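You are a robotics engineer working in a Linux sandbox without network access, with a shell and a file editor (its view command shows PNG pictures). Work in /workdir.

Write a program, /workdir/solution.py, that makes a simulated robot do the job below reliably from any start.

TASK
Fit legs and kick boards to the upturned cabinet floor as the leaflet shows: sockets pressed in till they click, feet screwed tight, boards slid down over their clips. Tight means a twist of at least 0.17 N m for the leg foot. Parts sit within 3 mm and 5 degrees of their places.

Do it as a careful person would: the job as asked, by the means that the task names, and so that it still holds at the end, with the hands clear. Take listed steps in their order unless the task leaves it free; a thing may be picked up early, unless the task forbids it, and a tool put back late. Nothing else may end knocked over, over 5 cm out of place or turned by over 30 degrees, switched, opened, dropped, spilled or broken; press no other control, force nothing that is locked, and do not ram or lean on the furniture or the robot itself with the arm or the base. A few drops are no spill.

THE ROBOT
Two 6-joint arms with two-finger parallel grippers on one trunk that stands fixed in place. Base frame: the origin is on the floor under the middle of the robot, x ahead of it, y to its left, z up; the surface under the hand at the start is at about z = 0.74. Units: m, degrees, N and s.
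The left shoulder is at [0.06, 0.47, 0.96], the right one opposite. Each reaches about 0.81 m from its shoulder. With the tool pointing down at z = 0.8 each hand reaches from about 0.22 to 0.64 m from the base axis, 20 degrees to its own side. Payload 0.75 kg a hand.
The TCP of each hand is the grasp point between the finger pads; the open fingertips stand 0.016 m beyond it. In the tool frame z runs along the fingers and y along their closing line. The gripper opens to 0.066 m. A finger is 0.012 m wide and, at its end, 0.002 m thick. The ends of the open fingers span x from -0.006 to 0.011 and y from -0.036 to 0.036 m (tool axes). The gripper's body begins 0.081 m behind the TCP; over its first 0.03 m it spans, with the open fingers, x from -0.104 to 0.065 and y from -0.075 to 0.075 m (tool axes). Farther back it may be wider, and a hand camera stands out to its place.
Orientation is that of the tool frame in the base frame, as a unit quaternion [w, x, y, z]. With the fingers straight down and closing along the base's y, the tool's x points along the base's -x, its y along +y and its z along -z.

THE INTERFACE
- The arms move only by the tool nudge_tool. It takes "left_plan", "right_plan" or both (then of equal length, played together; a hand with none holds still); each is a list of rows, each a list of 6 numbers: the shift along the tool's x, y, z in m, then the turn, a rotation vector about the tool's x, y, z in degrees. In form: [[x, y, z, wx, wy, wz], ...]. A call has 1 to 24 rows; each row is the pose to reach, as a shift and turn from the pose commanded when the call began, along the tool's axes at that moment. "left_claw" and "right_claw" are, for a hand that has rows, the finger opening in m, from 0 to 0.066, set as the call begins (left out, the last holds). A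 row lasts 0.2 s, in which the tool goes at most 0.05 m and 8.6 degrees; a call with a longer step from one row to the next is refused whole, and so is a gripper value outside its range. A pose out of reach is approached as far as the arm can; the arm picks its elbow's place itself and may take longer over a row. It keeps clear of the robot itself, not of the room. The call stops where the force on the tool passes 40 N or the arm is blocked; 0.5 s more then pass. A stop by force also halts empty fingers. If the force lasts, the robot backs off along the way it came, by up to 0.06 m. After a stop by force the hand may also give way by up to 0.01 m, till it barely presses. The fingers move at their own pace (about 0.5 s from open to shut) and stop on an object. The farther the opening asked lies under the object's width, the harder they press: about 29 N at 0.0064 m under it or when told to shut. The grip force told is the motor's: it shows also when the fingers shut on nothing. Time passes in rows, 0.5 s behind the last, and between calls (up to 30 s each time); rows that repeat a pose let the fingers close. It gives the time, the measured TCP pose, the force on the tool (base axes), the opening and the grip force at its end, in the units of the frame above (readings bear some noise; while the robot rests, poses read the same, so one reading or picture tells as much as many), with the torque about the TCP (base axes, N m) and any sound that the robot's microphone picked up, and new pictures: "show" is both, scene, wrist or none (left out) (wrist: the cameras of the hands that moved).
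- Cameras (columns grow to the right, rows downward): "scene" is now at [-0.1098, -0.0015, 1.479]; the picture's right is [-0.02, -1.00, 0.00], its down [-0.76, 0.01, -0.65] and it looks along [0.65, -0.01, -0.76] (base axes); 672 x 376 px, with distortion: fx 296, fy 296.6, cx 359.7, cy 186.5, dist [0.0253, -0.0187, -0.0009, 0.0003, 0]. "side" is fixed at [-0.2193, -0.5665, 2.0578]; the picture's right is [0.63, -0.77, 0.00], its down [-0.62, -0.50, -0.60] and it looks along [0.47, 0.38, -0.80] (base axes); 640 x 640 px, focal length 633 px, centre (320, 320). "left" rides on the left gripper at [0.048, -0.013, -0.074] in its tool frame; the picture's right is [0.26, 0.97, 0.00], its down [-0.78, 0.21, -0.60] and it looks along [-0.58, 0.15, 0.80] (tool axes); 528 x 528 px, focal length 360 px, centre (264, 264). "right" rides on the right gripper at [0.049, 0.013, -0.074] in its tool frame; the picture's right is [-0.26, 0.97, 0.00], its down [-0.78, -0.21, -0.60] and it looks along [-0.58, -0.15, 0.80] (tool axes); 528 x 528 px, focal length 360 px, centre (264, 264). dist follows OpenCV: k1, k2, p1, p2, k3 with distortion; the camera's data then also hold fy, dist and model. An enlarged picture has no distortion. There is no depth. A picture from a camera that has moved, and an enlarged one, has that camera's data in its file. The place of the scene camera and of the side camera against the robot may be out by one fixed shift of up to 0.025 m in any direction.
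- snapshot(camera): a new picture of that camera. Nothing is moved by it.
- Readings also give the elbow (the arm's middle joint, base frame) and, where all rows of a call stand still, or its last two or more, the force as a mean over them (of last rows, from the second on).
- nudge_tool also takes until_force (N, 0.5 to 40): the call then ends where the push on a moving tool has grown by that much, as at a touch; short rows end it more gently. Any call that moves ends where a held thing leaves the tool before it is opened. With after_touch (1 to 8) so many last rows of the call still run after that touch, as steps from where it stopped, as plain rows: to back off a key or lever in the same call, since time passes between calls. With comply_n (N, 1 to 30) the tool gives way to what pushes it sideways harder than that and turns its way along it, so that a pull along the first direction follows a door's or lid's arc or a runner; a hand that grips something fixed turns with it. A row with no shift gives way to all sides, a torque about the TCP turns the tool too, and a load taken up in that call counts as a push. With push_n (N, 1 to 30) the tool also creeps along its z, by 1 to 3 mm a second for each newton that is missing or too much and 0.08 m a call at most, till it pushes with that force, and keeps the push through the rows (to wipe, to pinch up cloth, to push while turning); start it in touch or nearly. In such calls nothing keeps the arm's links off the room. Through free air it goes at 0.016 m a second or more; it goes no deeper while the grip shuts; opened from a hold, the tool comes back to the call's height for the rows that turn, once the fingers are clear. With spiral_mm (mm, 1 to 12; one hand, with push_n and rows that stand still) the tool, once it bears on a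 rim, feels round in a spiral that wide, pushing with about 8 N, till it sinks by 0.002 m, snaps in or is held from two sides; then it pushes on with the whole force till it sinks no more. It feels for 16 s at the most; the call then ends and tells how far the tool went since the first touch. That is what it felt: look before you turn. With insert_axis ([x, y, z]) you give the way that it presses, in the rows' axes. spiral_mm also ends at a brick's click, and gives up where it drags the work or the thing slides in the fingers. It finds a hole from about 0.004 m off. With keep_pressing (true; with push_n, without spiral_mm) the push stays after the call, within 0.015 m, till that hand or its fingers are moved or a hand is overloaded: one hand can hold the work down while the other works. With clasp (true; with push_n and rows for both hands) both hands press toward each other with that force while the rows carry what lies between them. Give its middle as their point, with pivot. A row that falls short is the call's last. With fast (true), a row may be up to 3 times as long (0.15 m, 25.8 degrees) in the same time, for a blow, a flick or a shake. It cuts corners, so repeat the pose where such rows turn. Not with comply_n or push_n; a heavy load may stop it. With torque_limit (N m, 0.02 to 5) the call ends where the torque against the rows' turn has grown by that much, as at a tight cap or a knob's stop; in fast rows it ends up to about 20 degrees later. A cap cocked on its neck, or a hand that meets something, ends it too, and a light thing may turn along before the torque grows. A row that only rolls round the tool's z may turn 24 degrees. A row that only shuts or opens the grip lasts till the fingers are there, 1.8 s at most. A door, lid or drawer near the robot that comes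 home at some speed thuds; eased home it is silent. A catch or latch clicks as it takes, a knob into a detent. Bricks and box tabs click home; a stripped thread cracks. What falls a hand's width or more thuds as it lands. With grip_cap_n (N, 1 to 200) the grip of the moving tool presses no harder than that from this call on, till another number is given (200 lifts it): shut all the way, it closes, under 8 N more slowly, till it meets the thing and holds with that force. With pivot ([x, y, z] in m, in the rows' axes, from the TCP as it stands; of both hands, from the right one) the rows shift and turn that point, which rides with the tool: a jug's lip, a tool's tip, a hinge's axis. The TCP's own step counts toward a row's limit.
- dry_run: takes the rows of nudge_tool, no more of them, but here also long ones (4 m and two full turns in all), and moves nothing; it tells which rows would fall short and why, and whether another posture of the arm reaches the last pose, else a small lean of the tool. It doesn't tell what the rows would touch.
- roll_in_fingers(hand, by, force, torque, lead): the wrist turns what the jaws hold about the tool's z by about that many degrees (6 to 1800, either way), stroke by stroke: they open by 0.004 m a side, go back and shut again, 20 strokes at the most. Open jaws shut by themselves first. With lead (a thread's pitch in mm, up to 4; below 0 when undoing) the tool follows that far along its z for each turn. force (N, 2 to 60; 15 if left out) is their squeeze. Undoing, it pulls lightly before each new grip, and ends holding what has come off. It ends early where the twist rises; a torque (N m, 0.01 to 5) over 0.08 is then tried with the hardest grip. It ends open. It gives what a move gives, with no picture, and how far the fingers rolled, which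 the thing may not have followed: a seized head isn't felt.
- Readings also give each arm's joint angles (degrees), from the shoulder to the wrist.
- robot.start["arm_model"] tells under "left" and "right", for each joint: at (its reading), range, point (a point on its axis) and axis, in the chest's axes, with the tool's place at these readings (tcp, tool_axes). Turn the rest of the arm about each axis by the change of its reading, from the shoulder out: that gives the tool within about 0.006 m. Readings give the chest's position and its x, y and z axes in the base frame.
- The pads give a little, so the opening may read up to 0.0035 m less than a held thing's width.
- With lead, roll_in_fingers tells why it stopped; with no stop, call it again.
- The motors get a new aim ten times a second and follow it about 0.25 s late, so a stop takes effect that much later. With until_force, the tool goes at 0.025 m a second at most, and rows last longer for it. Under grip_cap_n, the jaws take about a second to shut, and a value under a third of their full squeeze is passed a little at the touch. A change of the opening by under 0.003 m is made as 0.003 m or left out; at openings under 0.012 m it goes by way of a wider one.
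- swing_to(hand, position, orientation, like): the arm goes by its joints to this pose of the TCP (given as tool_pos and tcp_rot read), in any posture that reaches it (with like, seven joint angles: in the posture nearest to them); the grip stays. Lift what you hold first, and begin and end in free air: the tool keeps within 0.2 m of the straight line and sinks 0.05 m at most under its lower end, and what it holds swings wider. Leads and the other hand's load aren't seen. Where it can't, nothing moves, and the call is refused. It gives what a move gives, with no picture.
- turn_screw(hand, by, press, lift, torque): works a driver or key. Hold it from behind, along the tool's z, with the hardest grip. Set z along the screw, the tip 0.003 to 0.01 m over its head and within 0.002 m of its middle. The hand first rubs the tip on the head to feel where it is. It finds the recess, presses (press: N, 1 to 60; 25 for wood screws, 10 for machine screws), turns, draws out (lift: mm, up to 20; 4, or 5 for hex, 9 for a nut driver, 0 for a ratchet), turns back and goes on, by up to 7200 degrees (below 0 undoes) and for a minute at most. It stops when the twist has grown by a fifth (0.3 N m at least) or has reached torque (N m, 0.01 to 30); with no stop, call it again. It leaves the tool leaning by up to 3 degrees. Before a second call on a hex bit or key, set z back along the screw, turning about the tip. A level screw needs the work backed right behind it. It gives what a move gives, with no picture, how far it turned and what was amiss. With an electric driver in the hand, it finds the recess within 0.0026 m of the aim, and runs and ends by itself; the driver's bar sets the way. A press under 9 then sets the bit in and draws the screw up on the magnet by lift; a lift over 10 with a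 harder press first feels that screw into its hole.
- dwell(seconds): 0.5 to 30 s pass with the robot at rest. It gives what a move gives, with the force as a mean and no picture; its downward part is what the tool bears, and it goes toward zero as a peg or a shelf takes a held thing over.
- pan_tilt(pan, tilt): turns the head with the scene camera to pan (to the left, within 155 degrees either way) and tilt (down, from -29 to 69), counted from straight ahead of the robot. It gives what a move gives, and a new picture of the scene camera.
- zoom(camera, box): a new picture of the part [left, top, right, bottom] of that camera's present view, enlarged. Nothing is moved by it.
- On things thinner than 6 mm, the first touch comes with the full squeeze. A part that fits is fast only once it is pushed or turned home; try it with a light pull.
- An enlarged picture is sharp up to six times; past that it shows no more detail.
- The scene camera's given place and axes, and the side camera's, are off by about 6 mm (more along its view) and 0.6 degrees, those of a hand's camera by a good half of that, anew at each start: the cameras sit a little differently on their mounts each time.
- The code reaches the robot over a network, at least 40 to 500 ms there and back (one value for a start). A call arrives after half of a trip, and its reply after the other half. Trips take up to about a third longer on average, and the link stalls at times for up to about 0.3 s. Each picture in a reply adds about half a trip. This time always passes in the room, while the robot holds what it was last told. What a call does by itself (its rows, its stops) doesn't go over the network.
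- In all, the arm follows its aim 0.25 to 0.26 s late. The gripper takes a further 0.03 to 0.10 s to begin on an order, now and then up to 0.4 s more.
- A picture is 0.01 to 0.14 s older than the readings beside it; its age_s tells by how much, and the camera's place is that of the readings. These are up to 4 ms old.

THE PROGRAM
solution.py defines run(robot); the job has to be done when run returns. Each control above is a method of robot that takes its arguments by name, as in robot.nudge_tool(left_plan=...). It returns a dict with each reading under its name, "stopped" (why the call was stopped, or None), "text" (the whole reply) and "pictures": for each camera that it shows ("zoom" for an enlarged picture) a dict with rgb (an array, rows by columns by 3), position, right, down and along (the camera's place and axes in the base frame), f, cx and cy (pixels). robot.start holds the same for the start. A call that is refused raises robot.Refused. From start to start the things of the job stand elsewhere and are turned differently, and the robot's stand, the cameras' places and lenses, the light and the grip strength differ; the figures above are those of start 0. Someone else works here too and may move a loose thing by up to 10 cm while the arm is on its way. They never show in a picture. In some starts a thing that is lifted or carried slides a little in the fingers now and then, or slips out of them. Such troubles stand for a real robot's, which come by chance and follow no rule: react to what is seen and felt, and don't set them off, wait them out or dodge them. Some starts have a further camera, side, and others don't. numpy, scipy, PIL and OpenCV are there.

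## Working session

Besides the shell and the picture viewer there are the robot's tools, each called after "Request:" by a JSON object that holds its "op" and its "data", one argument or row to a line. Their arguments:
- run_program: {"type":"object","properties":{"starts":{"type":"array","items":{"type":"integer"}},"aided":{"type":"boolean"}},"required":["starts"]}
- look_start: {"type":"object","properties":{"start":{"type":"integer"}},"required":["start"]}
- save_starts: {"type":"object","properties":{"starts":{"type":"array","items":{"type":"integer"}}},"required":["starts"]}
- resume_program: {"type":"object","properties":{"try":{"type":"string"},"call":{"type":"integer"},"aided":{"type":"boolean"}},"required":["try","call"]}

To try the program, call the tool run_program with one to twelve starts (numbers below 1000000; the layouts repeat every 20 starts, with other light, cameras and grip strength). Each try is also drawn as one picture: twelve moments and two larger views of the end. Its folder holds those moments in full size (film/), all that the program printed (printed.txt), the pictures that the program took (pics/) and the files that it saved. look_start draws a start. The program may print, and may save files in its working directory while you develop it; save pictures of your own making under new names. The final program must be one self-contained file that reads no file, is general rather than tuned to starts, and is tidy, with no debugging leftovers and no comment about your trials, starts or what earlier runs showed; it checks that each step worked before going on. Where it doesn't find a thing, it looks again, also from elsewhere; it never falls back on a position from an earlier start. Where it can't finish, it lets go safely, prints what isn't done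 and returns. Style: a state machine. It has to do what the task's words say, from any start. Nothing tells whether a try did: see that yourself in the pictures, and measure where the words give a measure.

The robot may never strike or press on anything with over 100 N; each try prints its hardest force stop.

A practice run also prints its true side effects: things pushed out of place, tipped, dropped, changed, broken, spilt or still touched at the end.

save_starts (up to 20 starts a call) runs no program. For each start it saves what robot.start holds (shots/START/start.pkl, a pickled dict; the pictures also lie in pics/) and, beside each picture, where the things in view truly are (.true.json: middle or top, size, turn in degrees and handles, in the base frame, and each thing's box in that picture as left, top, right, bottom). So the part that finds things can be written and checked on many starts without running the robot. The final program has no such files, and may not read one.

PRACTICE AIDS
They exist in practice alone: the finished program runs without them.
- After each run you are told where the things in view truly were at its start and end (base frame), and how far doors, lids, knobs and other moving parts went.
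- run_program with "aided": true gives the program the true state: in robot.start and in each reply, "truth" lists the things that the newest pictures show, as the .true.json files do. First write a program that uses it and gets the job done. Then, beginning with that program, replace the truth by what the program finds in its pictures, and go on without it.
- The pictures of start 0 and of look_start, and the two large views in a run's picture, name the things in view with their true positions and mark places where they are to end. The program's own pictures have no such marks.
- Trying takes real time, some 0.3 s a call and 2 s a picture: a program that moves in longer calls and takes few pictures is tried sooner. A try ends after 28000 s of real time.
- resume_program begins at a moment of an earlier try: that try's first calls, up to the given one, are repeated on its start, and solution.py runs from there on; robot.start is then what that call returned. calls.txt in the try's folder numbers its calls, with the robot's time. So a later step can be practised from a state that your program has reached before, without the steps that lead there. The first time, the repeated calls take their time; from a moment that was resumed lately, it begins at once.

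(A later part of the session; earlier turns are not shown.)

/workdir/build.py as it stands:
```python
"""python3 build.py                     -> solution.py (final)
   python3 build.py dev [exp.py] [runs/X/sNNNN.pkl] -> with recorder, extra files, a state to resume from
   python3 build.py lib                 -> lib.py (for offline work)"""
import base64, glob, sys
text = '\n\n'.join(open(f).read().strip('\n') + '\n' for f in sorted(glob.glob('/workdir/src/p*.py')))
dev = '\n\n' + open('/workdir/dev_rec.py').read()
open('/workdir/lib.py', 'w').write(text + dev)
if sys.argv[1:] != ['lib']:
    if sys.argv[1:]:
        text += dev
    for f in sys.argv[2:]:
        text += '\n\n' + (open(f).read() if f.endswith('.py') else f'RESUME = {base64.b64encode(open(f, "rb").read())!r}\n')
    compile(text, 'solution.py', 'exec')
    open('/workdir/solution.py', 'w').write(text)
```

```bash
cd /workdir && cat src/p9* && cat plan.py && cat par.sh
```

```text
# ---------------------------------------------------------------- the job

MOST_SETBACKS = 16
MOST_FETCHES = 70


class Job:
    """The state machine: each state is a method that gives the next one."""

    def __init__(self, robot):
        self.robot = robot
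        self.hands = [Hand(robot, "left"), Hand(robot, "right")]
        self.head = self.world = self.pick = self.routes = self.doubted = None
        self.setbacks = self.fetches = self.searches = self.fumbles = 0
        self.urgency = {}

    def run(self, state):
        while state and self.setbacks < MOST_SETBACKS + 10:
            try:
                state = state()
            except (Trouble, self.robot.Refused, ValueError, LookupError) as trouble:
                print(f"Setback: {trouble}.")
                self.setbacks += 1
                state = self.recover
        self.report()

    def report(self):
        done = [thing.seat for thing in self.world.things if thing.fast] if self.world else []
        left = collections.Counter(seat.kind.name for seat in SEATS if seat not in done)
        print("Not done: " + ", ".join(f"{count} x {name}" for name, count in left.items()) if left else "All parts are fitted.")

    def clear_for(self, worker=None):
        """Park every hand but the one that is to work."""
        for hand in self.hands:
            if hand is not worker:
                hand.park()

    def urgent(self, thing):
        """Whether a loose part lies on the cabinet floor, or will be shut in by what is fitted before it."""
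        world = self.world
        key = thing, thing.frame.tobytes(), world.open_seats()[0].kind
        if key not in self.urgency and world.panel.covers(thing.middle[None], 0.13)[0]:
            later, seat = world.foreseen(thing.kind)
            now, then = (Routes(one, self.hands, seat).ease(thing) for one in (world, later))
            self.urgency[key] = now < HOPELESS and (world.on_floor(thing) or then > max(now + 6, 12))
        return self.urgency.get(key, False)

    # States

    def calibrate(self):
        for hand in self.hands:
            hand.swing(hand.rest)
        self.head = Head(self.robot)
        self.world = World(calibrate(self.head, self.hands))
        for hand in self.hands:
            hand.world, hand.parked = self.world, True
        return self.survey

    def survey(self):
        """Find what is missing with the head's camera."""
        self.clear_for()
        finder = Finder(self.head.overview(self.world.bench, 2, 3), self.world)
        finder.review()
        finder.complete()
        self.world.adopt()
        return self.search if any(map(self.world.missing, PARTS)) and self.searches < 6 else self.choose

    def search(self):
        """Look for what is still missing with the hands' cameras, from new places each time."""
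        world = self.world
        self.searches += 1
        for (x, y), hand in itertools.product(((0, 0.08), (0.17, 0.1), (0.1, 0.33), (-0.1, 0.33), (0, 0.52)), self.hands):
            for joints in lookouts(hand, world.floor @ shift(x, y * hand.sign), 3)[self.searches % 3:][:1]:
                if any(map(world.missing, PARTS)):
                    self.clear_for(hand)
                    hand.travel(joints, OPEN)
                    Finder(hand.look(), world).add(PARTS, 0.5, lying=True)
        world.adopt()
        return self.choose

    def choose(self):
        """Settle what to do next, and with which hand."""
        world, seats = self.world, self.world.open_seats()
        if self.doubted:
            return self.inspect
        if any(thing.seat and not thing.fast for thing in world.things):
            return self.fasten
        if not seats or self.fetches >= MOST_FETCHES:
            return self.finish
        urgent = [thing for thing in world.loose(*PARTS) if self.urgent(thing)]
        for thing in (thing for thing in urgent if thing.kind is not seats[0].kind):
            later, seat = world.foreseen(thing.kind)
            self.routes = Routes(later, self.hands, seat)
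            self.routes.add_detours([thing], use_floor=False)
            cost, self.pick = self.routes.best_detour(Routes(world, self.hands, seat).picks([thing], (0, *SKEWS)))
            if cost < HOPELESS:
                return self.fetch
        things = world.loose(seats[0].kind)
        for group, seat in itertools.product(([thing for thing in things if thing in urgent], things), seats):
            if group:
                self.routes = Routes(world, self.hands, seat)
                cost, self.pick = self.routes.best_pick(group)
                if cost < HOPELESS:
                    return self.fetch
        self.setbacks += 4
        world.things = [thing for thing in world.things if thing not in things]
        world.phantoms += things
        raise Trouble(f"no {seats[0].kind.name} was found that a hand can fit")

    def fetch(self):
        pick, hand = self.pick, self.pick.arm
        self.fetches += 1
        self.clear_for(hand)
        if not hand.approach(pick):
            return self.choose
        pick.thing.origin = pick.thing.frame
        hand.take(pick)
        hand.lift()
        hand.measure_load()
        return self.deliver

    def deliver(self):
        """Fit the load, unless it is not its turn or another grip would do much better."""
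        hand, routes, thing = self.pick.arm, self.routes, self.pick.thing
        if routes.world is not self.world or routes.extra[self.pick.index] >= 1:
            return self.put_down
        grip = inverse(hand.hold)
        costs = routes.fitting_costs(hand, grip[None], np.array([hand.width]), [thing])[:, 0]
        if costs.min() > REGRIP + 1 and costs.min() > min(routes.set_down(hand, grip, hand.width, thing)[0], HOPELESS):
            return self.put_down
        self.doubted = routes.seat
        hand.fit(routes.seat, routes.twins[costs.argmin()])
        if thing.kind not in (SOCKETS, FEET):
            rise = hand.gauge(thing)
            if np.isnan(rise):
                return self.check
            thing.fast = rise < 2 * MM
        self.doubted = None
        return self.check

    def put_down(self):
        """Stand the load on a free spot, or else where it came from."""
        hand = self.pick.arm
        self.fumbles += 1
        if self.fumbles > 3:
            hand.abandon()
        else:
            spot = self.routes.set_down(hand, inverse(hand.hold), hand.width, hand.load)[1]
            hand.set_down(hand.load.origin if spot is None else spot)
        return self.check

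    def fasten(self):
        """Screw or push home the part that stands in its seat."""
        world = self.world
        thing = next(thing for thing in world.things if thing.seat and not thing.fast)
        if thing.kind in BOARDS:
            self.routes = Routes(world, self.hands, thing.seat)
            self.pick = min(self.routes.picks([thing]), key=lambda pick: pick.cost)
            return self.shift_board
        hand, how = (best_sweep if thing.kind is FEET else best_push)(world, self.hands, thing)
        self.clear_for(hand)
        self.doubted = thing.seat
        (hand.screw if thing.kind is FEET else hand.tamp)(thing, how)
        thing.frame, thing.fast, self.doubted = world.home(thing.seat), True, None
        return self.check

    def shift_board(self):
        """Move a fitted board within its play."""
        hand, board = self.pick.arm, self.pick.thing
        self.clear_for(hand)
        hand.reseat(self.pick)
        if hand.gauge(board) > 2 * MM:
            raise Trouble(f"the {board.kind.name} is not home")
        board.fast = True
        return self.check

    def inspect(self):
        """Look closely at a seat where something went wrong: is a part in it, and if not, are its guides there?"""
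        world, seat, self.doubted = self.world, self.doubted, None
        part = next((thing for thing in world.things if thing.seat is seat), Thing(seat.kind, world.berth(seat), seat))
        elsewhere = part not in world.things and self.pick.thing in world.loose(seat.kind) and not self.pick.thing.covers(part.middle[None])[0]
        for thing in [part] * (not elsewhere) + [guide for guide in world.guides(seat) if guide.kind in (POSTS, *BOARDS)]:
            hand, posture = best_lookout(world, self.hands, thing)
            self.clear_for(hand)
            hand.travel(posture, OPEN)
            rise = hand.gauge(thing, 0.3 if thing in world.things else 0.56)
            if np.isnan(rise):
                world.things = [other for other in world.things if other is not thing]
            elif thing is part:
                world.things = [other for other in world.things if other is not part and (other.seat or other.kind is not part.kind)]
                world.things.append(part)
                part.fast = rise < 2 * MM and part.kind not in (SOCKETS, FEET)
                break
        return self.check

    def check(self):
        """See where the cabinet floor lies now, and whether the loose things are still in their places."""
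        world, self.fumbles = self.world, 0
        self.clear_for()
        finder = Finder(self.head.overview(world.bench, 1, 2), world)
        finder.find_floor()
        finder.review_boards()
        changed = finder.review() or any(map(world.missing, PARTS))
        return self.finish if self.setbacks >= MOST_SETBACKS else self.survey if changed else self.choose

    def recover(self):
        """Get the working hand free, and remember the pose in which things went wrong."""
        if not self.world:
            return self.calibrate if self.setbacks < 4 else None
        for hand in (hand for hand in self.hands if not hand.parked):
            self.world.failures.append((hand, hand.tool_at(hand.wanted)))
            hand.withdraw()
        if any(hand.load for hand in self.hands):
            return self.put_down
        return self.finish if self.setbacks >= MOST_SETBACKS else self.check

    def finish(self):
        self.clear_for()


def run(robot):
    job = Job(robot)
    job.run(job.calibrate)
"""offline kinematic run of the whole Job with perfect perception"""
from det import *
import lib, traceback
class Fake:
    start=pickle.load(open('/workdir/shots/0/start.pkl','rb'))
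    class Refused(Exception): pass
LOG=[]
class FakeHand(Hand):
    pad=0; rows=0; calls=0; rise=0
    def send(s,aims,claw=None,**k):
        rows=s.rows_to(aims,3 if k.get('fast') else 1); FakeHand.rows+=len(rows); FakeHand.calls+=1+len(rows)//24
        s.aim=aims[-1]; q=s.aim-s.lead(s.aim,s.sense); s.joints=s.aim-s.lead(q,s.sense)
        if claw is not None: s.opening=max(min(claw,OPEN),s.pad)
    def follow(s,path,claw=None,extra=0.):
        if len(path)>8 and s.travelling:
            c=np.array([s.joints,*path]); p=np.linspace(c[:-1],c[1:],6).reshape(-1,6); r=s.room(p).min()
            if r<2*MM: LOG.append(f'[room {r*1e3:.0f}]')
        Hand.follow(s,path,claw,extra)
    travelling=False
    def travel(s,*a):
        s.travelling=True
        try: Hand.travel(s,*a)
        finally: s.travelling=False
    def swing(s,j): s.aim=j+s.lead(j,0); s.joints=j; s.sense=np.zeros(6)
    def sight(s,t): pass
    def take(s,p):
        s.pad=p.width-.6*MM; Hand.take(s,p); s.pad=0
    def measure_load(s): s.load.frame=s.tool@s.hold
    def check_load(s): pass
    def measure_guide(s,g,m): return np.eye(4)
    def clicked(s): return True
    def yield_to(s,*a,**k): return 0
    def set_down(s,f): LOG.append('down'); Hand.set_down(s,f)
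    def gauge(s,t,*a):
        h=s.world.home(t.seat)
        if t.kind is FEET: t.frame=raised(h,max(t.frame[2,3]-h[2,3]-s.rise,0)); s.rise=0
        elif s.tamped: t.frame=h
        s.tamped=False
        return t.frame[2,3]-h[2,3]
    tamped=False
    def tamp(s,t,tool): LOG.append(f'tamp{s.side[0]}{tilt_of(tool):.0f}'); s.tamped=True; Hand.tamp(s,t,tool)
    def turn_wheel(s,tools,sq):
        Hand.turn_wheel(s,tools,sq); s.rise+=len(tools)*5/360*PITCH; return .4 if sq>10 else .1
    def screw(s,f,sw): LOG.append(f'sw{s.side[0]}{len(sw)*5}/{tilt_of(sw[0]):.0f}'); Hand.screw(s,f,sw)
class FakeJob(Job):
    def check(s):
        s.fumbles=0
        for b in s.world.all(*BOARDS):
            if b.seat and not b.shifts: b.fast=False
        s.clear_for(); return s.choose if s.setbacks<8 else None
    def survey(s): return None
    def fetch(s):
        p=s.pick; n=SEATS.index(s.routes.seat)
        if p.cost>4 or n>15 or s.routes.world is not s.world: LOG.append(f'{p.thing.kind.name[:2]}{n}{p.arm.side[0]}{tilt_of(p.thing.frame@p.approach):.0f}c{p.cost:.0f}')
        else: LOG.append(p.arm.side[0])
        return Job.fetch(s)
def said(*a):
    LOG.append('<<'+str(a[0])+'>>')
    if sys.exc_info()[1] is not None and not isinstance(sys.exc_info()[1],Trouble): LOG.append(traceback.format_exc())
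lib.print=said
def make(s):
    V,c=L(s); W=world(s,c); j=FakeJob(Fake); j.hands=[FakeHand(Fake,d['side']) for d in c['arms']]; j.world=W
    for h,d in zip(j.hands,c['arms']): h.__dict__.update(d); h.world=W; h.swing(h.rest); h.parked=True
    return j
if __name__=='__main__':
    for s in map(int,sys.argv[1:]):
        LOG.clear(); FakeHand.rows=FakeHand.calls=0; t0=time.time(); j=make(s); j.run(j.choose)
        print(s,f'{time.time()-t0:.0f}s n={j.fetches} rows={FakeHand.rows} calls={FakeHand.calls}',' '.join(LOG),flush=True)
#!/bin/bash
# par.sh script.py args... : runs the script on two halves of the args
export OMP_NUM_THREADS=1 OPENBLAS_NUM_THREADS=1
s=$1; shift; a=(); b=(); i=0
for x in "$@"; do if (( i % 2 )); then b+=($x); else a+=($x); fi; i=$((i+1)); done
python3 $s "${a[@]}" > tmp/o1 2>&1 & python3 $s "${b[@]}" > tmp/o2 2>&1; wait; cat tmp/o1 tmp/o2
```

```bash
cd /workdir && cat src/p1* src/p4* 
```

```text
"""Fit legs, kick boards and corner trim to an upturned cabinet floor.

The floor's hole pattern calibrates the head camera and both arms. Every part is
then found, measured again from the hand, gripped, measured in the fingers, set
in its place and checked. Poses are 4x4 matrices in the base frame; lengths are
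in metres and angles in radians unless a name or a helper says otherwise.
"""
import collections
import contextlib
import copy
import functools
import itertools
from dataclasses import dataclass

import cv2
import numpy as np
from scipy.optimize import least_squares
from scipy.spatial import ConvexHull
from scipy.spatial.transform import Rotation

MM = 1e-3
DEG = np.pi / 180
BENCH_Z = 0.74
UP = np.array([0.0, 0.0, 1.0])


# ---------------------------------------------------------------- poses

def pose(position=(0, 0, 0), rotation=None):
    out = np.eye(4)
    out[:3, 3] = position
    if rotation is not None:
        out[:3, :3] = rotation
    return out


def shift(x=0.0, y=0.0, z=0.0):
    return pose((x, y, z))


def axis_turn(axis, angle):
    """Rotation matrices about a coordinate axis, for one angle or an array."""
    angle = np.asarray(angle, float)
    i, j = (axis + 1) % 3, (axis + 2) % 3
    out = np.zeros(angle.shape + (3, 3))
    out[..., axis, axis] = 1
    out[..., i, i] = out[..., j, j] = np.cos(angle)
    out[..., j, i] = np.sin(angle)
    out[..., i, j] = -out[..., j, i]
    return out


def turn(axis, degrees):
    return pose(rotation=axis_turn("xyz".index(axis), degrees * DEG))


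def inverse(frame):
    out = np.zeros_like(frame)
    back = np.swapaxes(frame[..., :3, :3], -1, -2)
    out[..., :3, :3] = back
    out[..., :3, 3] = -(back @ frame[..., :3, 3:])[..., 0]
    out[..., 3, 3] = 1
    return out


def apply(frame, points):
    return points @ np.swapaxes(frame[..., :3, :3], -1, -2) + frame[..., None, :3, 3]


def step_pose(step):
    """The pose for a shift and a rotation vector."""
    return pose(step[:3], cv2.Rodrigues(np.asarray(step[3:], float))[0])


def pose_step(frame):
    """The shift and the rotation vector of a pose."""
    return np.concatenate([frame[..., :3, 3], Rotation.from_matrix(frame[..., :3, :3]).as_rotvec()], -1)


def gap(a, b):
    """Distance and angle between two poses."""
    step = pose_step(inverse(a) @ b)
    return np.linalg.norm(step[:3]), np.linalg.norm(step[3:])


def raised(frames, height):
    out = np.array(frames)
    out[..., 2, 3] += height
    return out


def heading(frame):
    return np.arctan2(frame[1, 0], frame[0, 0])


def unit(vectors):
    return vectors / np.maximum(np.linalg.norm(vectors, axis=-1, keepdims=True), 1e-12)


def quaternion_pose(position, wxyz):
    return pose(position, Rotation.from_quat(np.roll(wxyz, -1)).as_matrix())


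TOOL_DOWN = turn("y", 180)


class Trouble(Exception):
    """A step did not work out."""


# ---------------------------------------------------------------- arms

UPPER_ARM = np.array([0.06, 0.0, 0.30])
FOREARM = 0.30
HAND_LENGTH = 0.1997
FLANGE = axis_turn(1, np.pi / 2)
JOINT_LOW = np.array([-170, -98, 19, -170, 7, -170]) * DEG
JOINT_HIGH = np.array([170, 69.3, 152, 170, 123, 170]) * DEG
SLACK = np.array([2, 2, 6, 2, 2, 2]) * DEG
OPEN = 0.066


def chain(shoulder, joints):
    """Tool poses, and each joint's point and axis, for joint angles (..., 6)."""
    joints = np.asarray(joints, float)
    links = (None, None, UPPER_ARM, np.array([FOREARM, 0, 0]), None, None)
    point = np.broadcast_to(shoulder, joints.shape[:-1] + (3,))
    frame, points, axes = np.eye(3), [], []
    for k, axis in enumerate((2, 1, 1, 0, 1, 0)):
        if links[k] is not None:
            point = point + frame @ links[k]
        frame = frame @ axis_turn(axis, joints[..., k] - (np.pi / 2 if k == 2 else 0))
        points.append(point)
        axes.append(frame[..., axis])
    tool = np.zeros(joints.shape[:-1] + (4, 4))
    tool[..., :3, :3] = frame @ FLANGE
    tool[..., :3, 3] = point + HAND_LENGTH * frame[..., 0]
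    tool[..., 3, 3] = 1
    return tool, np.stack(points, -2), np.stack(axes, -2)


def joints_for(shoulder, tool):
    """Elbow-up joint angles for tool poses (..., 4, 4); NaN where out of reach."""
    wrist = tool[..., :3, 3] - HAND_LENGTH * tool[..., :3, 2] - shoulder
    upper, crank = np.linalg.norm(UPPER_ARM), np.arctan2(UPPER_ARM[0], UPPER_ARM[2])
    cosine = ((wrist ** 2).sum(-1) - upper ** 2 - FOREARM ** 2) / (2 * upper * FOREARM)
    bend = np.arccos(np.where(abs(cosine) < 1, cosine, np.nan))
    waist = np.arctan2(wrist[..., 1], wrist[..., 0])
    lift = (np.arctan2(np.hypot(wrist[..., 0], wrist[..., 1]), wrist[..., 2]) - crank
            - np.arctan2(FOREARM * np.sin(bend), upper + FOREARM * cosine))
    forearm = axis_turn(2, waist) @ axis_turn(1, lift + bend + crank - np.pi / 2)
    rest = np.swapaxes(forearm, -1, -2) @ tool[..., :3, :3] @ FLANGE.T
    return np.stack([waist, lift, bend + crank,
                     np.arctan2(rest[..., 1, 0], -rest[..., 2, 0]),
                     np.arccos(np.clip(rest[..., 0, 0], -1, 1)),
                     np.arctan2(rest[..., 0, 1], rest[..., 0, 2])], -1)


class Arm:
    """One arm: calibrated kinematics, and control that makes up for sag and friction."""

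    STIFFNESS = np.array([200.0, 280.0, 235.0, 47.0, 125.0, 35.0])
    TOLERANCE = np.array([0.025, 0.03, 0.04, 0.07, 0.06, 0.12]) * DEG

    def __init__(self, robot, side):
        self.robot, self.side = robot, side
        self.sign = 1 if side == "left" else -1
        self.mirror = np.array([-self.sign, 1, 1, -self.sign, 1, -self.sign])
        start = robot.start
        self.shoulder = np.array(start["arm_model"][side]["point"][1]) + [0, 0, 0.96]
        self.offsets, self.base, self.heard = np.zeros(6), np.eye(4), ""
        self.read(start)
        self.given_mount = inverse(self.tool) @ camera_pose(start["pictures"][side])
        self.mount = self.given_mount
        self.lens = start["pictures"][side]
        self.aim = self.wanted = self.joints.copy()
        self.sense = np.zeros(6)
        self.rest = self.solve(shift(0.25, 0.55 * self.sign, 1.05) @ TOOL_DOWN)

    def read_tool(self, reply):
        return quaternion_pose(reply[self.side + "_tool_pos"], reply[self.side + "_tcp_rot"])

    def read(self, reply):
        """Take in a reply, merging its rounded readings into fine joint angles."""
        rough = np.delete(reply[self.side + "_joint angles"], 2) * DEG * self.mirror
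        tool, points, axes = chain(self.shoulder, rough)
        told = self.read_tool(reply)
        elbow_rate = np.cross(axes, points[2] - points).T * [1, 1, 0, 0, 0, 0]
        rates = np.r_[np.cross(axes, tool[:3, 3] - points).T, elbow_rate, axes.T, np.eye(6)]
        errors = np.r_[told[:3, 3] - tool[:3, 3], reply[self.side + "_elbow"] - points[2],
                       pose_step(told @ inverse(tool))[3:], np.zeros(6)]
        weights = np.repeat([7.0, 3.5, 1.0, 1.0, 1.0], 3)
        self.joints = rough + np.linalg.lstsq(rates * weights[:, None], errors * weights)[0]
        self.force = np.array(reply[self.side + "_ft_force"])
        self.moment = np.array(reply[self.side + "_moment"])
        self.opening = reply[self.side + "_finger_gap"]
        self.heard += reply.get("heard", "")

    def tool_at(self, joints):
        return self.base @ chain(self.shoulder, joints + self.offsets)[0]

    @property
    def tool(self):
        return self.tool_at(self.joints)

    def look(self, points=None, margin=10 * MM):
        """A picture from the hand's camera, whole or enlarged about these points."""
        if points is None:
            picture = self.robot.snapshot(camera=self.side)["pictures"][self.side]
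        else:
            box = self.view_from(self.tool, self.opening).box(points, margin)
            picture = self.robot.zoom(camera=self.side, box=box)["pictures"]["zoom"]
        joints = joints_for(self.shoulder, camera_pose(picture) @ inverse(self.given_mount))
        if abs(joints - self.joints).max() < 3 * DEG:
            self.joints = joints
        return self.view_from(self.tool, self.opening, picture)

    def view_from(self, tool, opening, picture=None):
        """The camera's view past the fingers; a narrow gap between them is kept open to their very faces."""
        view = View(picture or self.lens, tool @ self.mount)
        view.screens = [(fingers(round(max(opening, 0.02), 3)), tool, 2.5 * MM)]
        return view

    def solve(self, tool, slack=0.0):
        """Joint readings that put the tool truly at these poses; NaN where none do."""
        joints = joints_for(self.shoulder, inverse(self.base) @ tool) - self.offsets
        within = ((joints > JOINT_LOW - slack) & (joints < JOINT_HIGH + slack)).all(-1, keepdims=True)
        return np.where(within, joints, np.nan)

    def gravity(self, joints):
        tool, points, axes = chain(self.shoulder, joints)
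        masses = ((0.8, 0.3 * points[1] + 0.7 * points[2], 2), (0.7, (points[2] + points[3]) / 2, 3),
                  (0.9, points[3] + tool[:3, :3] @ [-0.015, 0, 0.09], 6))
        torque = np.zeros(6)
        for mass, centre, count in masses:
            torque[:count] += (np.cross(centre - points, -9.81 * mass * UP) * axes).sum(1)[:count]
        return torque

    def edges(self, joints):
        """How far the aim must lead each joint to move it backward, and forward."""
        torque = self.gravity(joints)
        sag = -np.array([0, 0.16, 0.14, 0.65, 0.55, 0]) * torque
        friction = np.array([0.24, 0.14, 0.5, 0.18, 0.2, 0.3]) + [0, 0.08, 0, 0, 0, 0] * abs(torque)
        return np.array([sag - friction, sag + friction]) * DEG

    def lead(self, joints, sense):
        back, forth = self.edges(joints)
        return (back + forth) / 2 + sense * (forth - back) / 2

    def yield_to(self, joints, force, point, moment=(0, 0, 0)):
        """The extra aim that makes the hand exert this force at a point, and this moment."""
        _, points, axes = chain(self.shoulder, joints + self.offsets)
        return (np.cross(axes, point - points) @ force + axes @ moment) / self.STIFFNESS

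    def swing(self, joints):
        """Go to these joints by the robot's own planner, which also resets the aim."""
        aim = joints + self.lead(joints, 0)
        tool = chain(self.shoulder, aim)[0]
        reply = self.robot.swing_to(
            hand=self.side, position=tool[:3, 3].tolist(),
            orientation=np.roll(Rotation.from_matrix(tool[:3, :3]).as_quat(), 1).tolist(),
            like=np.insert(aim * self.mirror / DEG, 2, 0).tolist())
        self.aim, self.sense = aim, np.zeros(6)
        self.read(reply)

    def rows_to(self, aims, pace):
        """Split a path of joint aims into steps that a row can take."""
        rows, last = [], self.aim
        for aim in aims:
            for count in itertools.count(1):
                between = np.linspace(last, aim, count + 1)
                tools = chain(self.shoulder, between)[0]
                steps = pose_step(inverse(tools[:-1]) @ tools[1:])
                if np.linalg.norm(steps.reshape(-1, 2, 3) / [[0.046], [7.4 * DEG]], axis=2).max() < pace:
                    break
            rows += list(between[1:])
            last = aim
        return np.array(rows)

    def send(self, aims, claw=None, **options):
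        """Play joint aims as rows of the tool's motion."""
        rows, self.wanted = self.rows_to(aims, 3 if options.get("fast") else 1), aims[-1]
        if claw is not None:
            options[self.side + "_claw"] = float(np.clip(claw, 0, OPEN))
        while len(rows):
            steps = pose_step(inverse(chain(self.shoulder, self.aim)[0]) @ chain(self.shoulder, rows[:24])[0])
            steps[:, 3:] /= DEG
            count = np.argmax(np.r_[np.linalg.norm(steps[:, 3:], axis=1) > 100, True])
            reply = self.robot.nudge_tool(**{self.side + "_plan": steps[:count].tolist()}, **options)
            self.aim, rows = rows[count - 1], rows[count:]
            self.read(reply)
            if reply["stopped"] or "out of reach" in reply["text"] and abs(self.aim - self.joints).max() > 4 * DEG:
                self.aim = self.joints
                raise Trouble(f"the {self.side} arm was {reply['stopped'] or 'kept from its aim'}")

    def follow(self, path, claw=None, extra=0.0):
        """Run along a path of joint readings, leading each joint the way it moves."""
        aims, last = [], self.joints
        for joints in path:
            moving = abs(joints - last) > self.TOLERANCE
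            self.sense = np.where(moving, np.sign(joints - last), self.sense)
            last = np.where(moving, joints, last)
            aims.append(joints + self.lead(joints, self.sense) + extra)
        self.send(aims, claw)
```

```bash
cd /workdir && python3 build.py lib && timeout 560 ./par.sh plan.py 14 0 1 3
```

```text
14 158s n=27 rows=6494 calls=557 r l down r l l down r r l down r l l down r l l down r l down r l down r r swr105/40 r swr335/0 r swr335/0 r swr335/0 lo16r0c0 sh17r45c4 down [room 1] sh17r5c0 co18r15c0 tampr0 <<All parts are fitted.>>
1 227s n=26 rows=9762 calls=834 l l l l l l l l l l l l l swl335/0 r swl105/40 r swl335/0 r swl335/0 lo16r30c0 sh17r15c0 co18r35c1 <<Setback: the corner trim would not go in.>> down co18l20c0 <<Setback: the corner trim would not go in.>> down co18l20c0 <<Setback: the corner trim would not go in.>> down co18l20c0 <<Setback: the corner trim would not go in.>> down co18l20c0 <<Setback: the corner trim would not go in.>> down co18l20c0 <<Setback: the corner trim would not go in.>> down co18l20c0 <<Setback: the corner trim would not go in.>> down co18l20c0 <<Setback: the corner trim would not go in.>> down <<Not done: 1 x corner trim>>
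0 258s n=31 rows=10257 calls=885 l l down r l so3l45c6 down r l r l l l l l down r cl11l45c5 down r l swl190/5 r swr115/35 l swl335/0 r swr335/0 lo16r20c3 down lo16l0c1 sh17r0c0 co18r20c0 <<Setback: the corner trim would not go in.>> down co18r20c0 <<Setback: the corner trim would not go in.>> down co18r20c0 <<Setback: the corner trim would not go in.>> down co18r20c0 <<Setback: the corner trim would not go in.>> down co18r20c0 <<Setback: the corner trim would not go in.>> down co18r20c0 <<Setback: the corner trim would not go in.>> down co18r20c0 <<Setback: the corner trim would not go in.>> down co18r20c0 <<Setback: the corner trim would not go in.>> down <<Not done: 1 x corner trim>>
3 134s n=27 rows=7046 calls=602 r l down r l down r l down r r r l l down r l down r l down r l down r cl11l50c6 down r r swr80/50 r swr135/25 r swr155/20 r swr335/0 lo16r0c0 sh17r5c0 co18r35c1 tampr0 <<All parts are fitted.>>
```

```bash
cd /workdir && cat src/p6*
```

```text
# ---------------------------------------------------------------- things

def resting(shape, down):
    """A shape's pose when it lies at the origin on the face that looks this way."""
    planes = ConvexHull(shape.corners).equations
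    plane = planes[(planes[:, :3] @ down).argmax()]
    frame = pose(rotation=Rotation.align_vectors(-UP, plane[:3])[0].as_matrix())
    return shift(*-(frame[:2, :3] @ shape.middle), -plane[3]) @ frame


@dataclass(eq=False)
class Kind:
    """A sort of thing: its tint is a span of brightness and one of warmth, both against the bench's."""
    name: str
    shape: Shape
    count: int
    tint: tuple
    downs: tuple = ()
    twins: tuple = (np.eye(4),)
    metal: bool = False

    def __post_init__(self):
        shape = self.shape
        self.rests = [resting(shape, down) for down in ((0, 0, -1), *self.downs)]
        points = np.random.default_rng(0).uniform(shape.low, shape.high, (3000, 3))
        self.filling = points[shape.distance(points) < -0.8 * MM][:90]
        self.skin = shape.points[::max(1, len(shape.points) // 200)]

    def span(self, rest):
        """The turn in degrees after which a part that rests in this way looks the same again."""
        return 360 / len([twin for twin in self.twins if np.allclose(twin[:3, :3] @ rest[2, :3], rest[2, :3])])

    def upright(self, frame):
        return any((frame @ twin)[2, 2] > 0.95 for twin in self.twins)

    def marks(self, frame):
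        """Points of a thing in this pose that show its tint; bright metal shows it on top only."""
        points = apply(frame, self.filling)
        if self.metal and abs(frame[2, 2]) > 0.9:
            points[:, 2] = apply(frame, self.shape.corners)[:, 2].max()
        return points


def turns(count):
    return tuple(turn("z", 360 * k / count) for k in range(count))


def flipped(shape, axis):
    return pose(UP * shape.high[2]) @ step_pose(np.r_[0, 0, 0, np.pi * unit(np.array(axis, float))])


WOOD, WALNUT = (-0.6, 0.7, 0.09, 0.5), (-1.7, -0.3, 0.1, 0.52)
BOARD_DOWNS = (0, -1, 0), (0, 1, 0), (0, 0, 1)
SOCKETS = Kind("socket", SOCKET, 4, (-4, -0.65, -0.5, -0.02), ((1, 0, 0.26), (0, 0, 1)), turns(4))
POSTS = Kind("post", POST, 4, (-1.5, -0.2, -0.45, -0.08), ((1, 0, 0), (0, 0, 1)), turns(4))
CLIPS = Kind("clip", CLIP, 4, (-1.6, 0.5, 0.55, 3), ((0, 1, 0), (-1, 0, 0)), (np.eye(4), flipped(CLIP, (1, 0, 0))))
FEET = Kind("foot", FOOT, 4, (-4, 1, -0.5, -0.09), ((1, 0, -0.54), (0, 0, 1)), turns(16))
LONG_BOARDS = Kind("long board", LONG_BOARD, 1, WALNUT, BOARD_DOWNS)
SHORT_BOARDS = Kind("short board", SHORT_BOARD, 1, WALNUT, BOARD_DOWNS)
TRIMS = Kind("corner trim", TRIM, 1, (-0.8, 0.3, -0.45, -0.11), ((-1, 0, 0), (1, 0, 0), (1, 1, 0)),
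             (np.eye(4), flipped(TRIM, (1, 1, 0))), metal=True)
STRIPS = Kind("strip", STRIP, 1, WOOD, (), turns(2))
RACKS = Kind("rack", RACK, 1, WOOD, (), turns(2))
PANELS = Kind("floor", PANEL, 1, WOOD)
CARDS = Kind("leaflet", CARD, 1, WOOD)
BOARDS = LONG_BOARDS, SHORT_BOARDS
PARTS = *BOARDS, POSTS, FEET, SOCKETS, CLIPS, TRIMS
POCKET = 8 * MM
BENCH = np.array([[-0.232, -0.67], [0.42, 0.67]])


@dataclass(eq=False)
class Thing:
    """A thing on the bench. One that has a seat is fast once it is found pressed or screwed home."""
    kind: Kind
    frame: np.ndarray
    seat: object = None
    score: float = 1.0
    fast: bool = False
    shifts: int = 0
    origin: np.ndarray = None

    @property
    def middle(self):
        return apply(self.frame, self.kind.shape.middle[None])[0]

    @property
    def corners(self):
        return apply(self.frame, self.kind.shape.corners)

    def distance(self, points):
        return self.kind.shape.distance(apply(inverse(self.frame), points))

    def covers(self, points, margin=0.0):
        """Whether points lie over this thing's base."""
        local, shape = apply(inverse(self.frame), points)[..., :2], self.kind.shape
        return ((local > shape.low[:2] - margin) & (local < shape.high[:2] + margin)).all(-1)


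def screens(things, around=None, margin=1.5 * MM):
    """These things as what may hide another; with a thing given, only its neighbours."""
    return [(thing.kind.shape, thing.frame, margin) for thing in things if around is None or thing is not around
            and np.linalg.norm(thing.middle - around.middle) < thing.kind.shape.radius + around.kind.shape.radius + 0.1]


class Finder:
    """Finds things in one view by their tints and their edges."""

    def __init__(self, view, world):
        self.view, self.world, self.tints = view, world, {}
        self.shrink = max(1, round(1.2 * MM * view.focal / (view.eye[2] - BENCH_Z)))
        ticks = [np.arange(*span, 4 * MM) for span in world.bench.T]
        self.grid = np.stack(np.meshgrid(*ticks, [BENCH_Z]), -1).reshape(-1, 3)
        self.grid = self.grid[view.shows(view.pixels(self.grid))]
        small = cv2.resize(view.shades, None, fx=1 / self.shrink, fy=1 / self.shrink, interpolation=cv2.INTER_AREA)
        pixels = (np.moveaxis(np.indices(small.shape[:2])[::-1], 0, -1) + 0.5) * self.shrink - 0.5
        ground = view.on_level(pixels, BENCH_Z)[..., :2]
        self.unseen = ((ground < world.bench[0]) | (ground > world.bench[1])).any(-1).astype(np.uint8)
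        self.unseen[[0, -1]] = self.unseen[:, [0, -1]] = 1
        for hulls, frame, margin in view.screens:
            self.paint(self.unseen, hulls, frame, 2 * margin)
        small = small - self.bench_shade(small)
        self.brightness, self.warmth = small.mean(2), small[..., 0] - small[..., 2]

    def bench_shade(self, small):
        """The bench's own colour at each pixel, as a smooth surface."""
        y, x = np.indices(small.shape[:2]) / max(small.shape) - 0.5
        terms = np.dstack([x ** i * y ** j for i in range(4) for j in range(4 - i)]).astype(np.float32)
        bare = self.grid[self.sample(self.hidden(self.world.things), self.grid) == 0][::5]
        if len(bare) < 100:
            return np.median(small, (0, 1))
        known, shades = self.sample(terms, bare), self.sample(small, bare)
        level = np.median(shades, 0)
        misses = shades - level
        for width in (0.3, 0.15, 0.1, 0.07):
            weighted = known.T * np.exp(-(misses.mean(1) / width) ** 2 - (misses.std(1) / 0.04) ** 2)
            factors = np.linalg.solve(weighted @ known + 0.02 * np.eye(known.shape[1]), weighted @ (shades - level))
            misses = shades - level - known @ factors
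        return level + terms @ factors

    def pixels(self, points):
        return (self.view.pixels(points) + 0.5) / self.shrink - 0.5

    def sample(self, image, points):
        x, y = np.moveaxis(np.clip(self.pixels(points).round(), 0, np.array(image.shape[1::-1]) - 1).astype(int), -1, 0)
        return image[y, x]

    def paint(self, mask, hulls, frame, margin):
        for cloud in hulls.clouds:
            cloud = apply(frame, cloud)
            depth = ((cloud - self.view.eye) @ self.view.frame[:3, 2]).clip(0.02)
            outline = cv2.convexHull(self.pixels(cloud).clip(-5000, 5000).round().astype(np.int32))
            cv2.fillConvexPoly(mask, outline, 1)
            cv2.polylines(mask, [outline], True, 1, 1 + int(2 * margin * self.view.focal / depth.mean() / self.shrink))

    def hidden(self, things):
        """The pixels that are off the bench, or taken up by the hand or by these things."""
        mask = self.unseen.copy()
        for thing in things:
            self.paint(mask, thing.kind.shape, thing.frame, 1.5 * MM)
        return mask

    def tinted(self, tint):
        """For each pixel, from 1 where it has this tint to -1."""
        if tint not in self.tints:
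            margins = [(self.brightness - tint[0]) / 0.1, (tint[1] - self.brightness) / 0.1,
                       (self.warmth - tint[2]) / 0.04, (tint[3] - self.warmth) / 0.04]
            self.tints[tint] = np.clip(np.minimum.reduce(margins), -1, 1)
        return self.tints[tint]

    def evidence(self, kind, but=None):
        """The kind's tint; where a known thing shows, nothing counts against it, nor for it if they look alike."""
        things = self.world.all(CARDS, *PARTS) if kind in PARTS else self.world.things
        things = [thing for thing in things if thing is not but]
        alike = [thing for thing in things if max(thing.kind.tint[2], kind.tint[2]) < min(thing.kind.tint[3], kind.tint[3])]
        tint = self.tinted(kind.tint)
        return np.where(self.hidden(things), 0.7 * np.maximum(tint, 0) * (1 - self.hidden(alike)), tint)

    def guesses(self, kind, rest, evidence, count):
        """The likeliest rough poses of a kind that rests in this way."""
        shape = kind.shape
        places = self.grid + UP * self.world.support(kind, self.grid)[:, None]
        near = cv2.dilate(cv2.blur(evidence, (3, 3)), np.ones((17, 17), np.uint8))
        places = places[self.sample(near, places + UP * kind.marks(rest)[:, 2].mean()) > 0.3]
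        for card in self.world.all(CARDS):
            local = apply(inverse(card.frame), places)
            places = places[(local[:, 0] < -5 * MM) | (abs(local[:, 1]) > CARD.high[1])]
        reach = np.linalg.norm(apply(rest, shape.corners)[:, :2], axis=1).max()
        span = kind.span(rest)
        angles = np.linspace(0, span, round(span * DEG * reach / (6 * MM)), endpoint=False)
        cells = np.unique((places[:, :2] // 0.12) @ [1, 100], return_inverse=True)[1]
        fills, groups = [], []
        for k, angle in enumerate(angles):
            points = kind.marks(turn("z", angle) @ rest)
            fill = self.sample(evidence, places[:, None] + points[:10]).mean(1)
            fill[fill > -0.1] = self.sample(evidence, places[fill > -0.1, None] + points[10:]).mean(1)
            fills.append(fill)
            groups += [(fill[cells == cell].max(), k, cell) for cell in np.unique(cells[fill > 0.1])]
        rows = []
        for best, k, cell in sorted(groups)[-200:]:
            chosen = (cells == cell) & (fills[k] > max(0.1, best - 0.45))
            centre = places[chosen].mean(0)
            guess = Thing(kind, pose(centre) @ turn("z", angles[k]) @ rest)
            others = screens(self.world.all(*PARTS), guess)
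            edges = edge_scores(self.view, shape, guess.frame, places[chosen] - centre, 3 * MM, others)
            rows += list(np.c_[edges * (1 + fills[k][chosen]), np.full(len(edges), angles[k]), places[chosen]])
        rows = np.reshape(rows, (-1, 5))
        while count and len(rows):
            _, angle, *place = rows[rows[:, 0].argmax()]
            yield pose(place) @ turn("z", angle) @ rest, 2 * MM / reach / DEG
            alike = abs((rows[:, 1] - angle + span / 2) % span - span / 2) < 50
            rows, count = rows[~alike | (np.linalg.norm(rows[:, 2:] - place, axis=1) > 0.016)], count - 1

    def rate(self, thing, evidence=None):
        """Score how well a thing shows at its place; give how much of it is in sight, and the edges it explains."""
        shape, others = thing.kind.shape, screens(self.world.things, thing)
        trace = Trace(self.view, shape, thing.frame, 1.5 * MM, others)
        thing.score = 0.0
        if len(trace.index) < 12:
            return 0.0, 0.0
        weights, trust = trace.pull(thing.frame, 0.5 * MM)[1], trace.trust
        evidence = self.evidence(thing.kind, thing) if evidence is None else evidence
        votes = self.sample(evidence, thing.kind.marks(thing.frame))
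        tint = np.clip(0.4 + votes.sum() / (abs(votes).sum() + 12), 0, 1)
        thing.score = tint * np.average(weights, weights=trust) * min(1.0, 0.5 + trace.sight)
        return trace.sight, (tint * weights - 0.3) @ trust * shape.spacing

    def refine(self, thing, radius, angles=(0,)):
        """The pose near a thing's own in which it shows best."""
        shape, others = thing.kind.shape, screens(self.world.things, thing)
        frame = search_shape(shape, thing.frame, self.view, radius, angles, others, 1.5 * MM)
        return fit_shape(shape, frame, self.view, blurs=(1.5, 0.8, 0.5), others=others)[0]

    def candidates(self, kind, lying):
        evidence = self.evidence(kind).astype(np.float32)
        count = 4 + self.world.missing(kind) * (4 if kind in (CLIPS, TRIMS) else 1)
        upright = [kind.rests[0]] + [shift(z=POCKET) @ kind.rests[0]] * (kind in BOARDS)
        guesses = [guess for rest in upright + kind.rests[1:] * lying for guess in self.guesses(kind, rest, evidence, count)]
        for frame, angle in guesses + [(frame, 1) for frame in self.world.niches(kind)]:
            thing = Thing(kind, frame)
            thing.frame = self.refine(thing, 6.1 * MM, (-angle, 0, angle))
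            yield self.rate(thing, evidence)[1] * (1.15 if frame[2, 2] > 0.9 else 1), thing

    def add(self, kinds, least, lying=False):
        """Put the best suited things of these kinds into the world, up to their numbers."""
        found = [one for kind in kinds if self.world.missing(kind) for one in self.candidates(kind, lying)]
        for _, thing in sorted(found, key=lambda one: -one[0]):
            if self.world.missing(thing.kind) and not self.world.overlaps(thing):
                self.rate(thing)
                if thing.score > least + 0.2 * self.world.refuted(thing):
                    self.world.things.append(thing)

    def review(self):
        """Drop the loose things that no longer show where they were; whether there were any."""
        gone = []
        for thing in self.world.loose(*PARTS, STRIPS, RACKS):
            frame, before = thing.frame, thing.score
            thing.frame = self.refine(thing, 4.6 * MM)
            if self.rate(thing)[0] > 0.35 and thing.score < min(0.3, 0.5 * before):
                gone.append(thing)
            thing.frame, thing.score = frame, max(thing.score, 0.8 * before)
        self.world.things = [thing for thing in self.world.things if thing not in gone]
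        return bool(gone)

    def review_boards(self):
        """Measure the fitted boards: one beside its seat is loose, and one far out in its play is not fast."""
        for board in (board for board in self.world.all(*BOARDS) if board.seat):
            seat, board.frame = board.seat, self.refine(board, 0.04)
            x, y = (inverse(self.world.home(seat)) @ board.frame)[:2, 3]
            if np.hypot(x, y) > 6 * MM:
                board.seat, board.fast = None, False
            elif seat.away * x < 0 or np.hypot(x, y) > 2.3 * MM:
                board.fast &= board.shifts >= 3 or not self.world.empty(STEPS[-1])

    def add_card(self):
        shifts = disc(0.16, 3 * MM)
        shifts = shifts[abs(shifts[:, 0]) < 0.05]
        frames = [self.world.floor @ shift(0.265, 0, BENCH_Z - FLOOR_Z) @ turn("z", angle) @ turn("y", 25)
                  for angle in range(-15, 16)]
        scores = np.array([edge_scores(self.view, CARD, frame, shifts, 3 * MM) for frame in frames])
        which, where = np.unravel_index(scores.argmax(), scores.shape)
        self.world.things.append(Thing(CARDS, pose(shifts[where]) @ frames[which]))

    def complete(self):
        """Look for all that is missing: first for what shows clearly, then for the rest."""
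        if self.world.missing(CARDS):
            self.add_card()
        self.add((STRIPS,), 0.06)
        self.add(BOARDS, 0.35, lying=True)
        self.add((RACKS,), 0.15)
        for least, lying in ((0.58, False), (0.45, True), (0.33, True)):
            self.add(PARTS, least, lying)
        self.add((STRIPS, RACKS), 0.15)

    def find_floor(self):
        """Follow the cabinet floor, which is loose, to where it now lies."""
        world = self.world
        others = screens(world.things, world.panel)
        for radius, angles, step in ((0.012, range(-2, 3), 1.2 * MM), (0.12, range(-30, 31), 3 * MM)):
            frame = search_shape(PANEL, world.floor, self.view, radius, angles, others, step)
            frame, share = fit_shape(PANEL, frame, self.view, blurs=(3, 1.5, 0.8, 0.5, 0.3), others=others)
            if share > 0.5:
                return world.move_floor(frame)
        raise Trouble("the cabinet floor was not made out")


@dataclass(eq=False)
class Seat:
    """A part's place in the floor's frame, what guides it, how deep it goes, and how far short it is let go.

    For a board, away is the sense along its length that leads from the corner.
    """
    kind: Kind
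    frame: np.ndarray
    guides: tuple
    depth: float
    short: float = 0.0
    away: int = 0

    def aside(self, lengthwise, outward):
        """A board's shift by so many millimetres away from the corner and from the legs."""
        return shift(self.away * lengthwise * MM, -abs(self.away) * outward * MM)


def on_leg(kind, leg, guide, bottom, depth, angle=0, short=0):
    return Seat(kind, pose(LEGS[leg] + bottom * MM * UP) @ turn("z", angle), (guide,), depth * MM, short * MM)


# The leaflet's steps. Legs are numbered front left, front right, back right, back left.
STEPS = (
    [on_leg(SOCKETS, leg, PANELS, -11, 11) for leg in (3, 2, 0, 1)],
    [on_leg(POSTS, leg, SOCKETS, 5, 24) for leg in (3, 2, 0, 1)],
    [on_leg(CLIPS, leg, POSTS, 29, 56, 180) for leg in (0, 1)],
    [on_leg(CLIPS, 2, POSTS, 29, 56, -90), on_leg(CLIPS, 1, POSTS, 43, 42, -90)],
    [on_leg(FEET, leg, POSTS, 63.7, 21.2, short=12) for leg in (3, 2, 0, 1)],
    [Seat(LONG_BOARDS, shift(-100.8 * MM, 15 * MM) @ turn("z", -90), (CLIPS,), 43 * MM, away=-1)],
    [Seat(SHORT_BOARDS, shift(7.5 * MM, -120.8 * MM), (CLIPS,), 57 * MM, away=1)],
    [Seat(TRIMS, shift(-108.8 * MM, -128.8 * MM), BOARDS, 90 * MM, 16 * MM)])
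SEATS = [seat for step in STEPS for seat in step]


class World:
    """What is known to be on the bench, and what went wrong so far."""

    def __init__(self, floor):
        self.panel = Thing(PANELS, floor)
        self.things, self.bench = [self.panel], BENCH + floor[:2, 3]
        self.failures, self.phantoms = [], []

    @property
    def floor(self):
        return self.panel.frame

    def home(self, seat):
        return self.floor @ seat.frame

    def berth(self, seat):
        """Where a part stands when it is let go in a seat."""
        return raised(self.home(seat), seat.short)

    def guides(self, seat):
        """The things along which a part slides into a seat, the lowest first."""
        near = self.touching(Thing(seat.kind, self.home(seat)))
        return sorted((thing for thing in near if thing.kind in seat.guides and (thing.seat or thing.kind is PANELS)),
                      key=lambda thing: round(thing.frame[2, 3], 3))

    def mouth(self, seat, guide):
        """The point at which a part enters a guide."""
        points, top = apply(self.home(seat), seat.kind.shape.points), guide.corners[:, 2].max()
        near = points[guide.distance(points) < 3 * MM]
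        return np.r_[(near.min(0) + near.max(0))[:2] / 2, top]

    def all(self, *kinds):
        return [thing for thing in self.things if thing.kind in kinds]

    def loose(self, *kinds):
        return [thing for thing in self.all(*kinds) if not thing.seat]

    def missing(self, kind):
        return kind.count - len(self.all(kind))

    def empty(self, seats):
        filled = [thing.seat for thing in self.things]
        return [seat for seat in seats if seat not in filled]

    def open_seats(self):
        """The seats still to be filled in the first step that is not done."""
        return next(filter(None, map(self.empty, STEPS)), [])

    def niches(self, kind):
        """Poses inside other things in which one of this kind may stand."""
        if kind is RACKS:
            return [raised(board.frame @ shift(x * MM, y * MM), BENCH_Z - board.frame[2, 3]) for board in self.loose(*BOARDS)
                    if board.kind.upright(board.frame) for x in range(-30, 31, 10) for y in (-46, 30)]
        return [frame for seat in self.open_seats() if seat.kind is kind for frame in (self.home(seat), self.berth(seat))]

    def adopt(self):
        """Count the loose parts that stand in an open seat as put there."""
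        for thing, seat in itertools.product(self.loose(*PARTS), self.open_seats()):
            if thing.kind is seat.kind and not thing.seat and self.empty([seat]):
                for frame, twin in itertools.product((self.home(seat), self.berth(seat)), thing.kind.twins):
                    if (np.array(gap(thing.frame @ twin, frame)) < (4 * MM, 12 * DEG)).all():
                        thing.seat, thing.frame = seat, frame

    def touching(self, thing):
        points = apply(thing.frame, thing.kind.shape.points)
        return [other for other in self.things if other is not thing and other.distance(points).min() < 3 * MM]

    def refuted(self, thing):
        """How often a closer look found no such thing at this place."""
        return sum(other.kind is thing.kind and np.linalg.norm(other.middle - thing.middle) < 0.012 for other in self.phantoms)

    def mishaps(self, arm, tools):
        """The extra cost of tool poses that are like those in which something went wrong."""
        costs = np.zeros(len(tools))
        for failed in (tool for other, tool in self.failures if other is arm):
            near = np.linalg.norm(tools[:, :2, 3] - failed[:2, 3], axis=1) < 0.035
            costs += 2.0 * near * ((tools[:, :3, :3] * failed[:3, :3]).sum((1, 2)) > 2.9)
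        return costs

    def move_floor(self, frame):
        for thing in self.things:
            if thing is not self.panel and (thing.seat or self.on_floor(thing)):
                thing.frame = frame @ inverse(self.floor) @ thing.frame
        self.panel.frame = frame

    def on_floor(self, thing):
        return self.panel.covers(thing.middle[None])[0]

    def support(self, kind, points):
        """How far above the bench a thing of this kind stands at these points."""
        heights = np.zeros(len(points))
        for holder, kinds, height in ((PANELS, PARTS, FLOOR_Z - BENCH_Z), (STRIPS, (FEET,), POCKET)):
            for thing in self.all(holder) if kind in kinds else ():
                heights[thing.covers(points)] = height
        return heights

    def overlaps(self, thing):
        points = apply(thing.frame, thing.kind.filling)
        rivals = self.all(*PARTS) if thing.kind in PARTS else self.things
        return any((other.distance(points) < (-MM if other.seat else 3 * MM)).mean() > (0.5 if other.seat else 0.08)
                   for other in rivals if other is not thing)

    def foreseen(self, kind):
        """This world with all that is fitted before the last part of a kind, and that part's seat."""
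        seat = [seat for seat in SEATS if seat.kind is kind][-1]
        later = copy.copy(self)
        later.things = self.things + [Thing(other.kind, self.home(other), other) for other in self.empty(SEATS[:SEATS.index(seat)])]
        return later, seat
```

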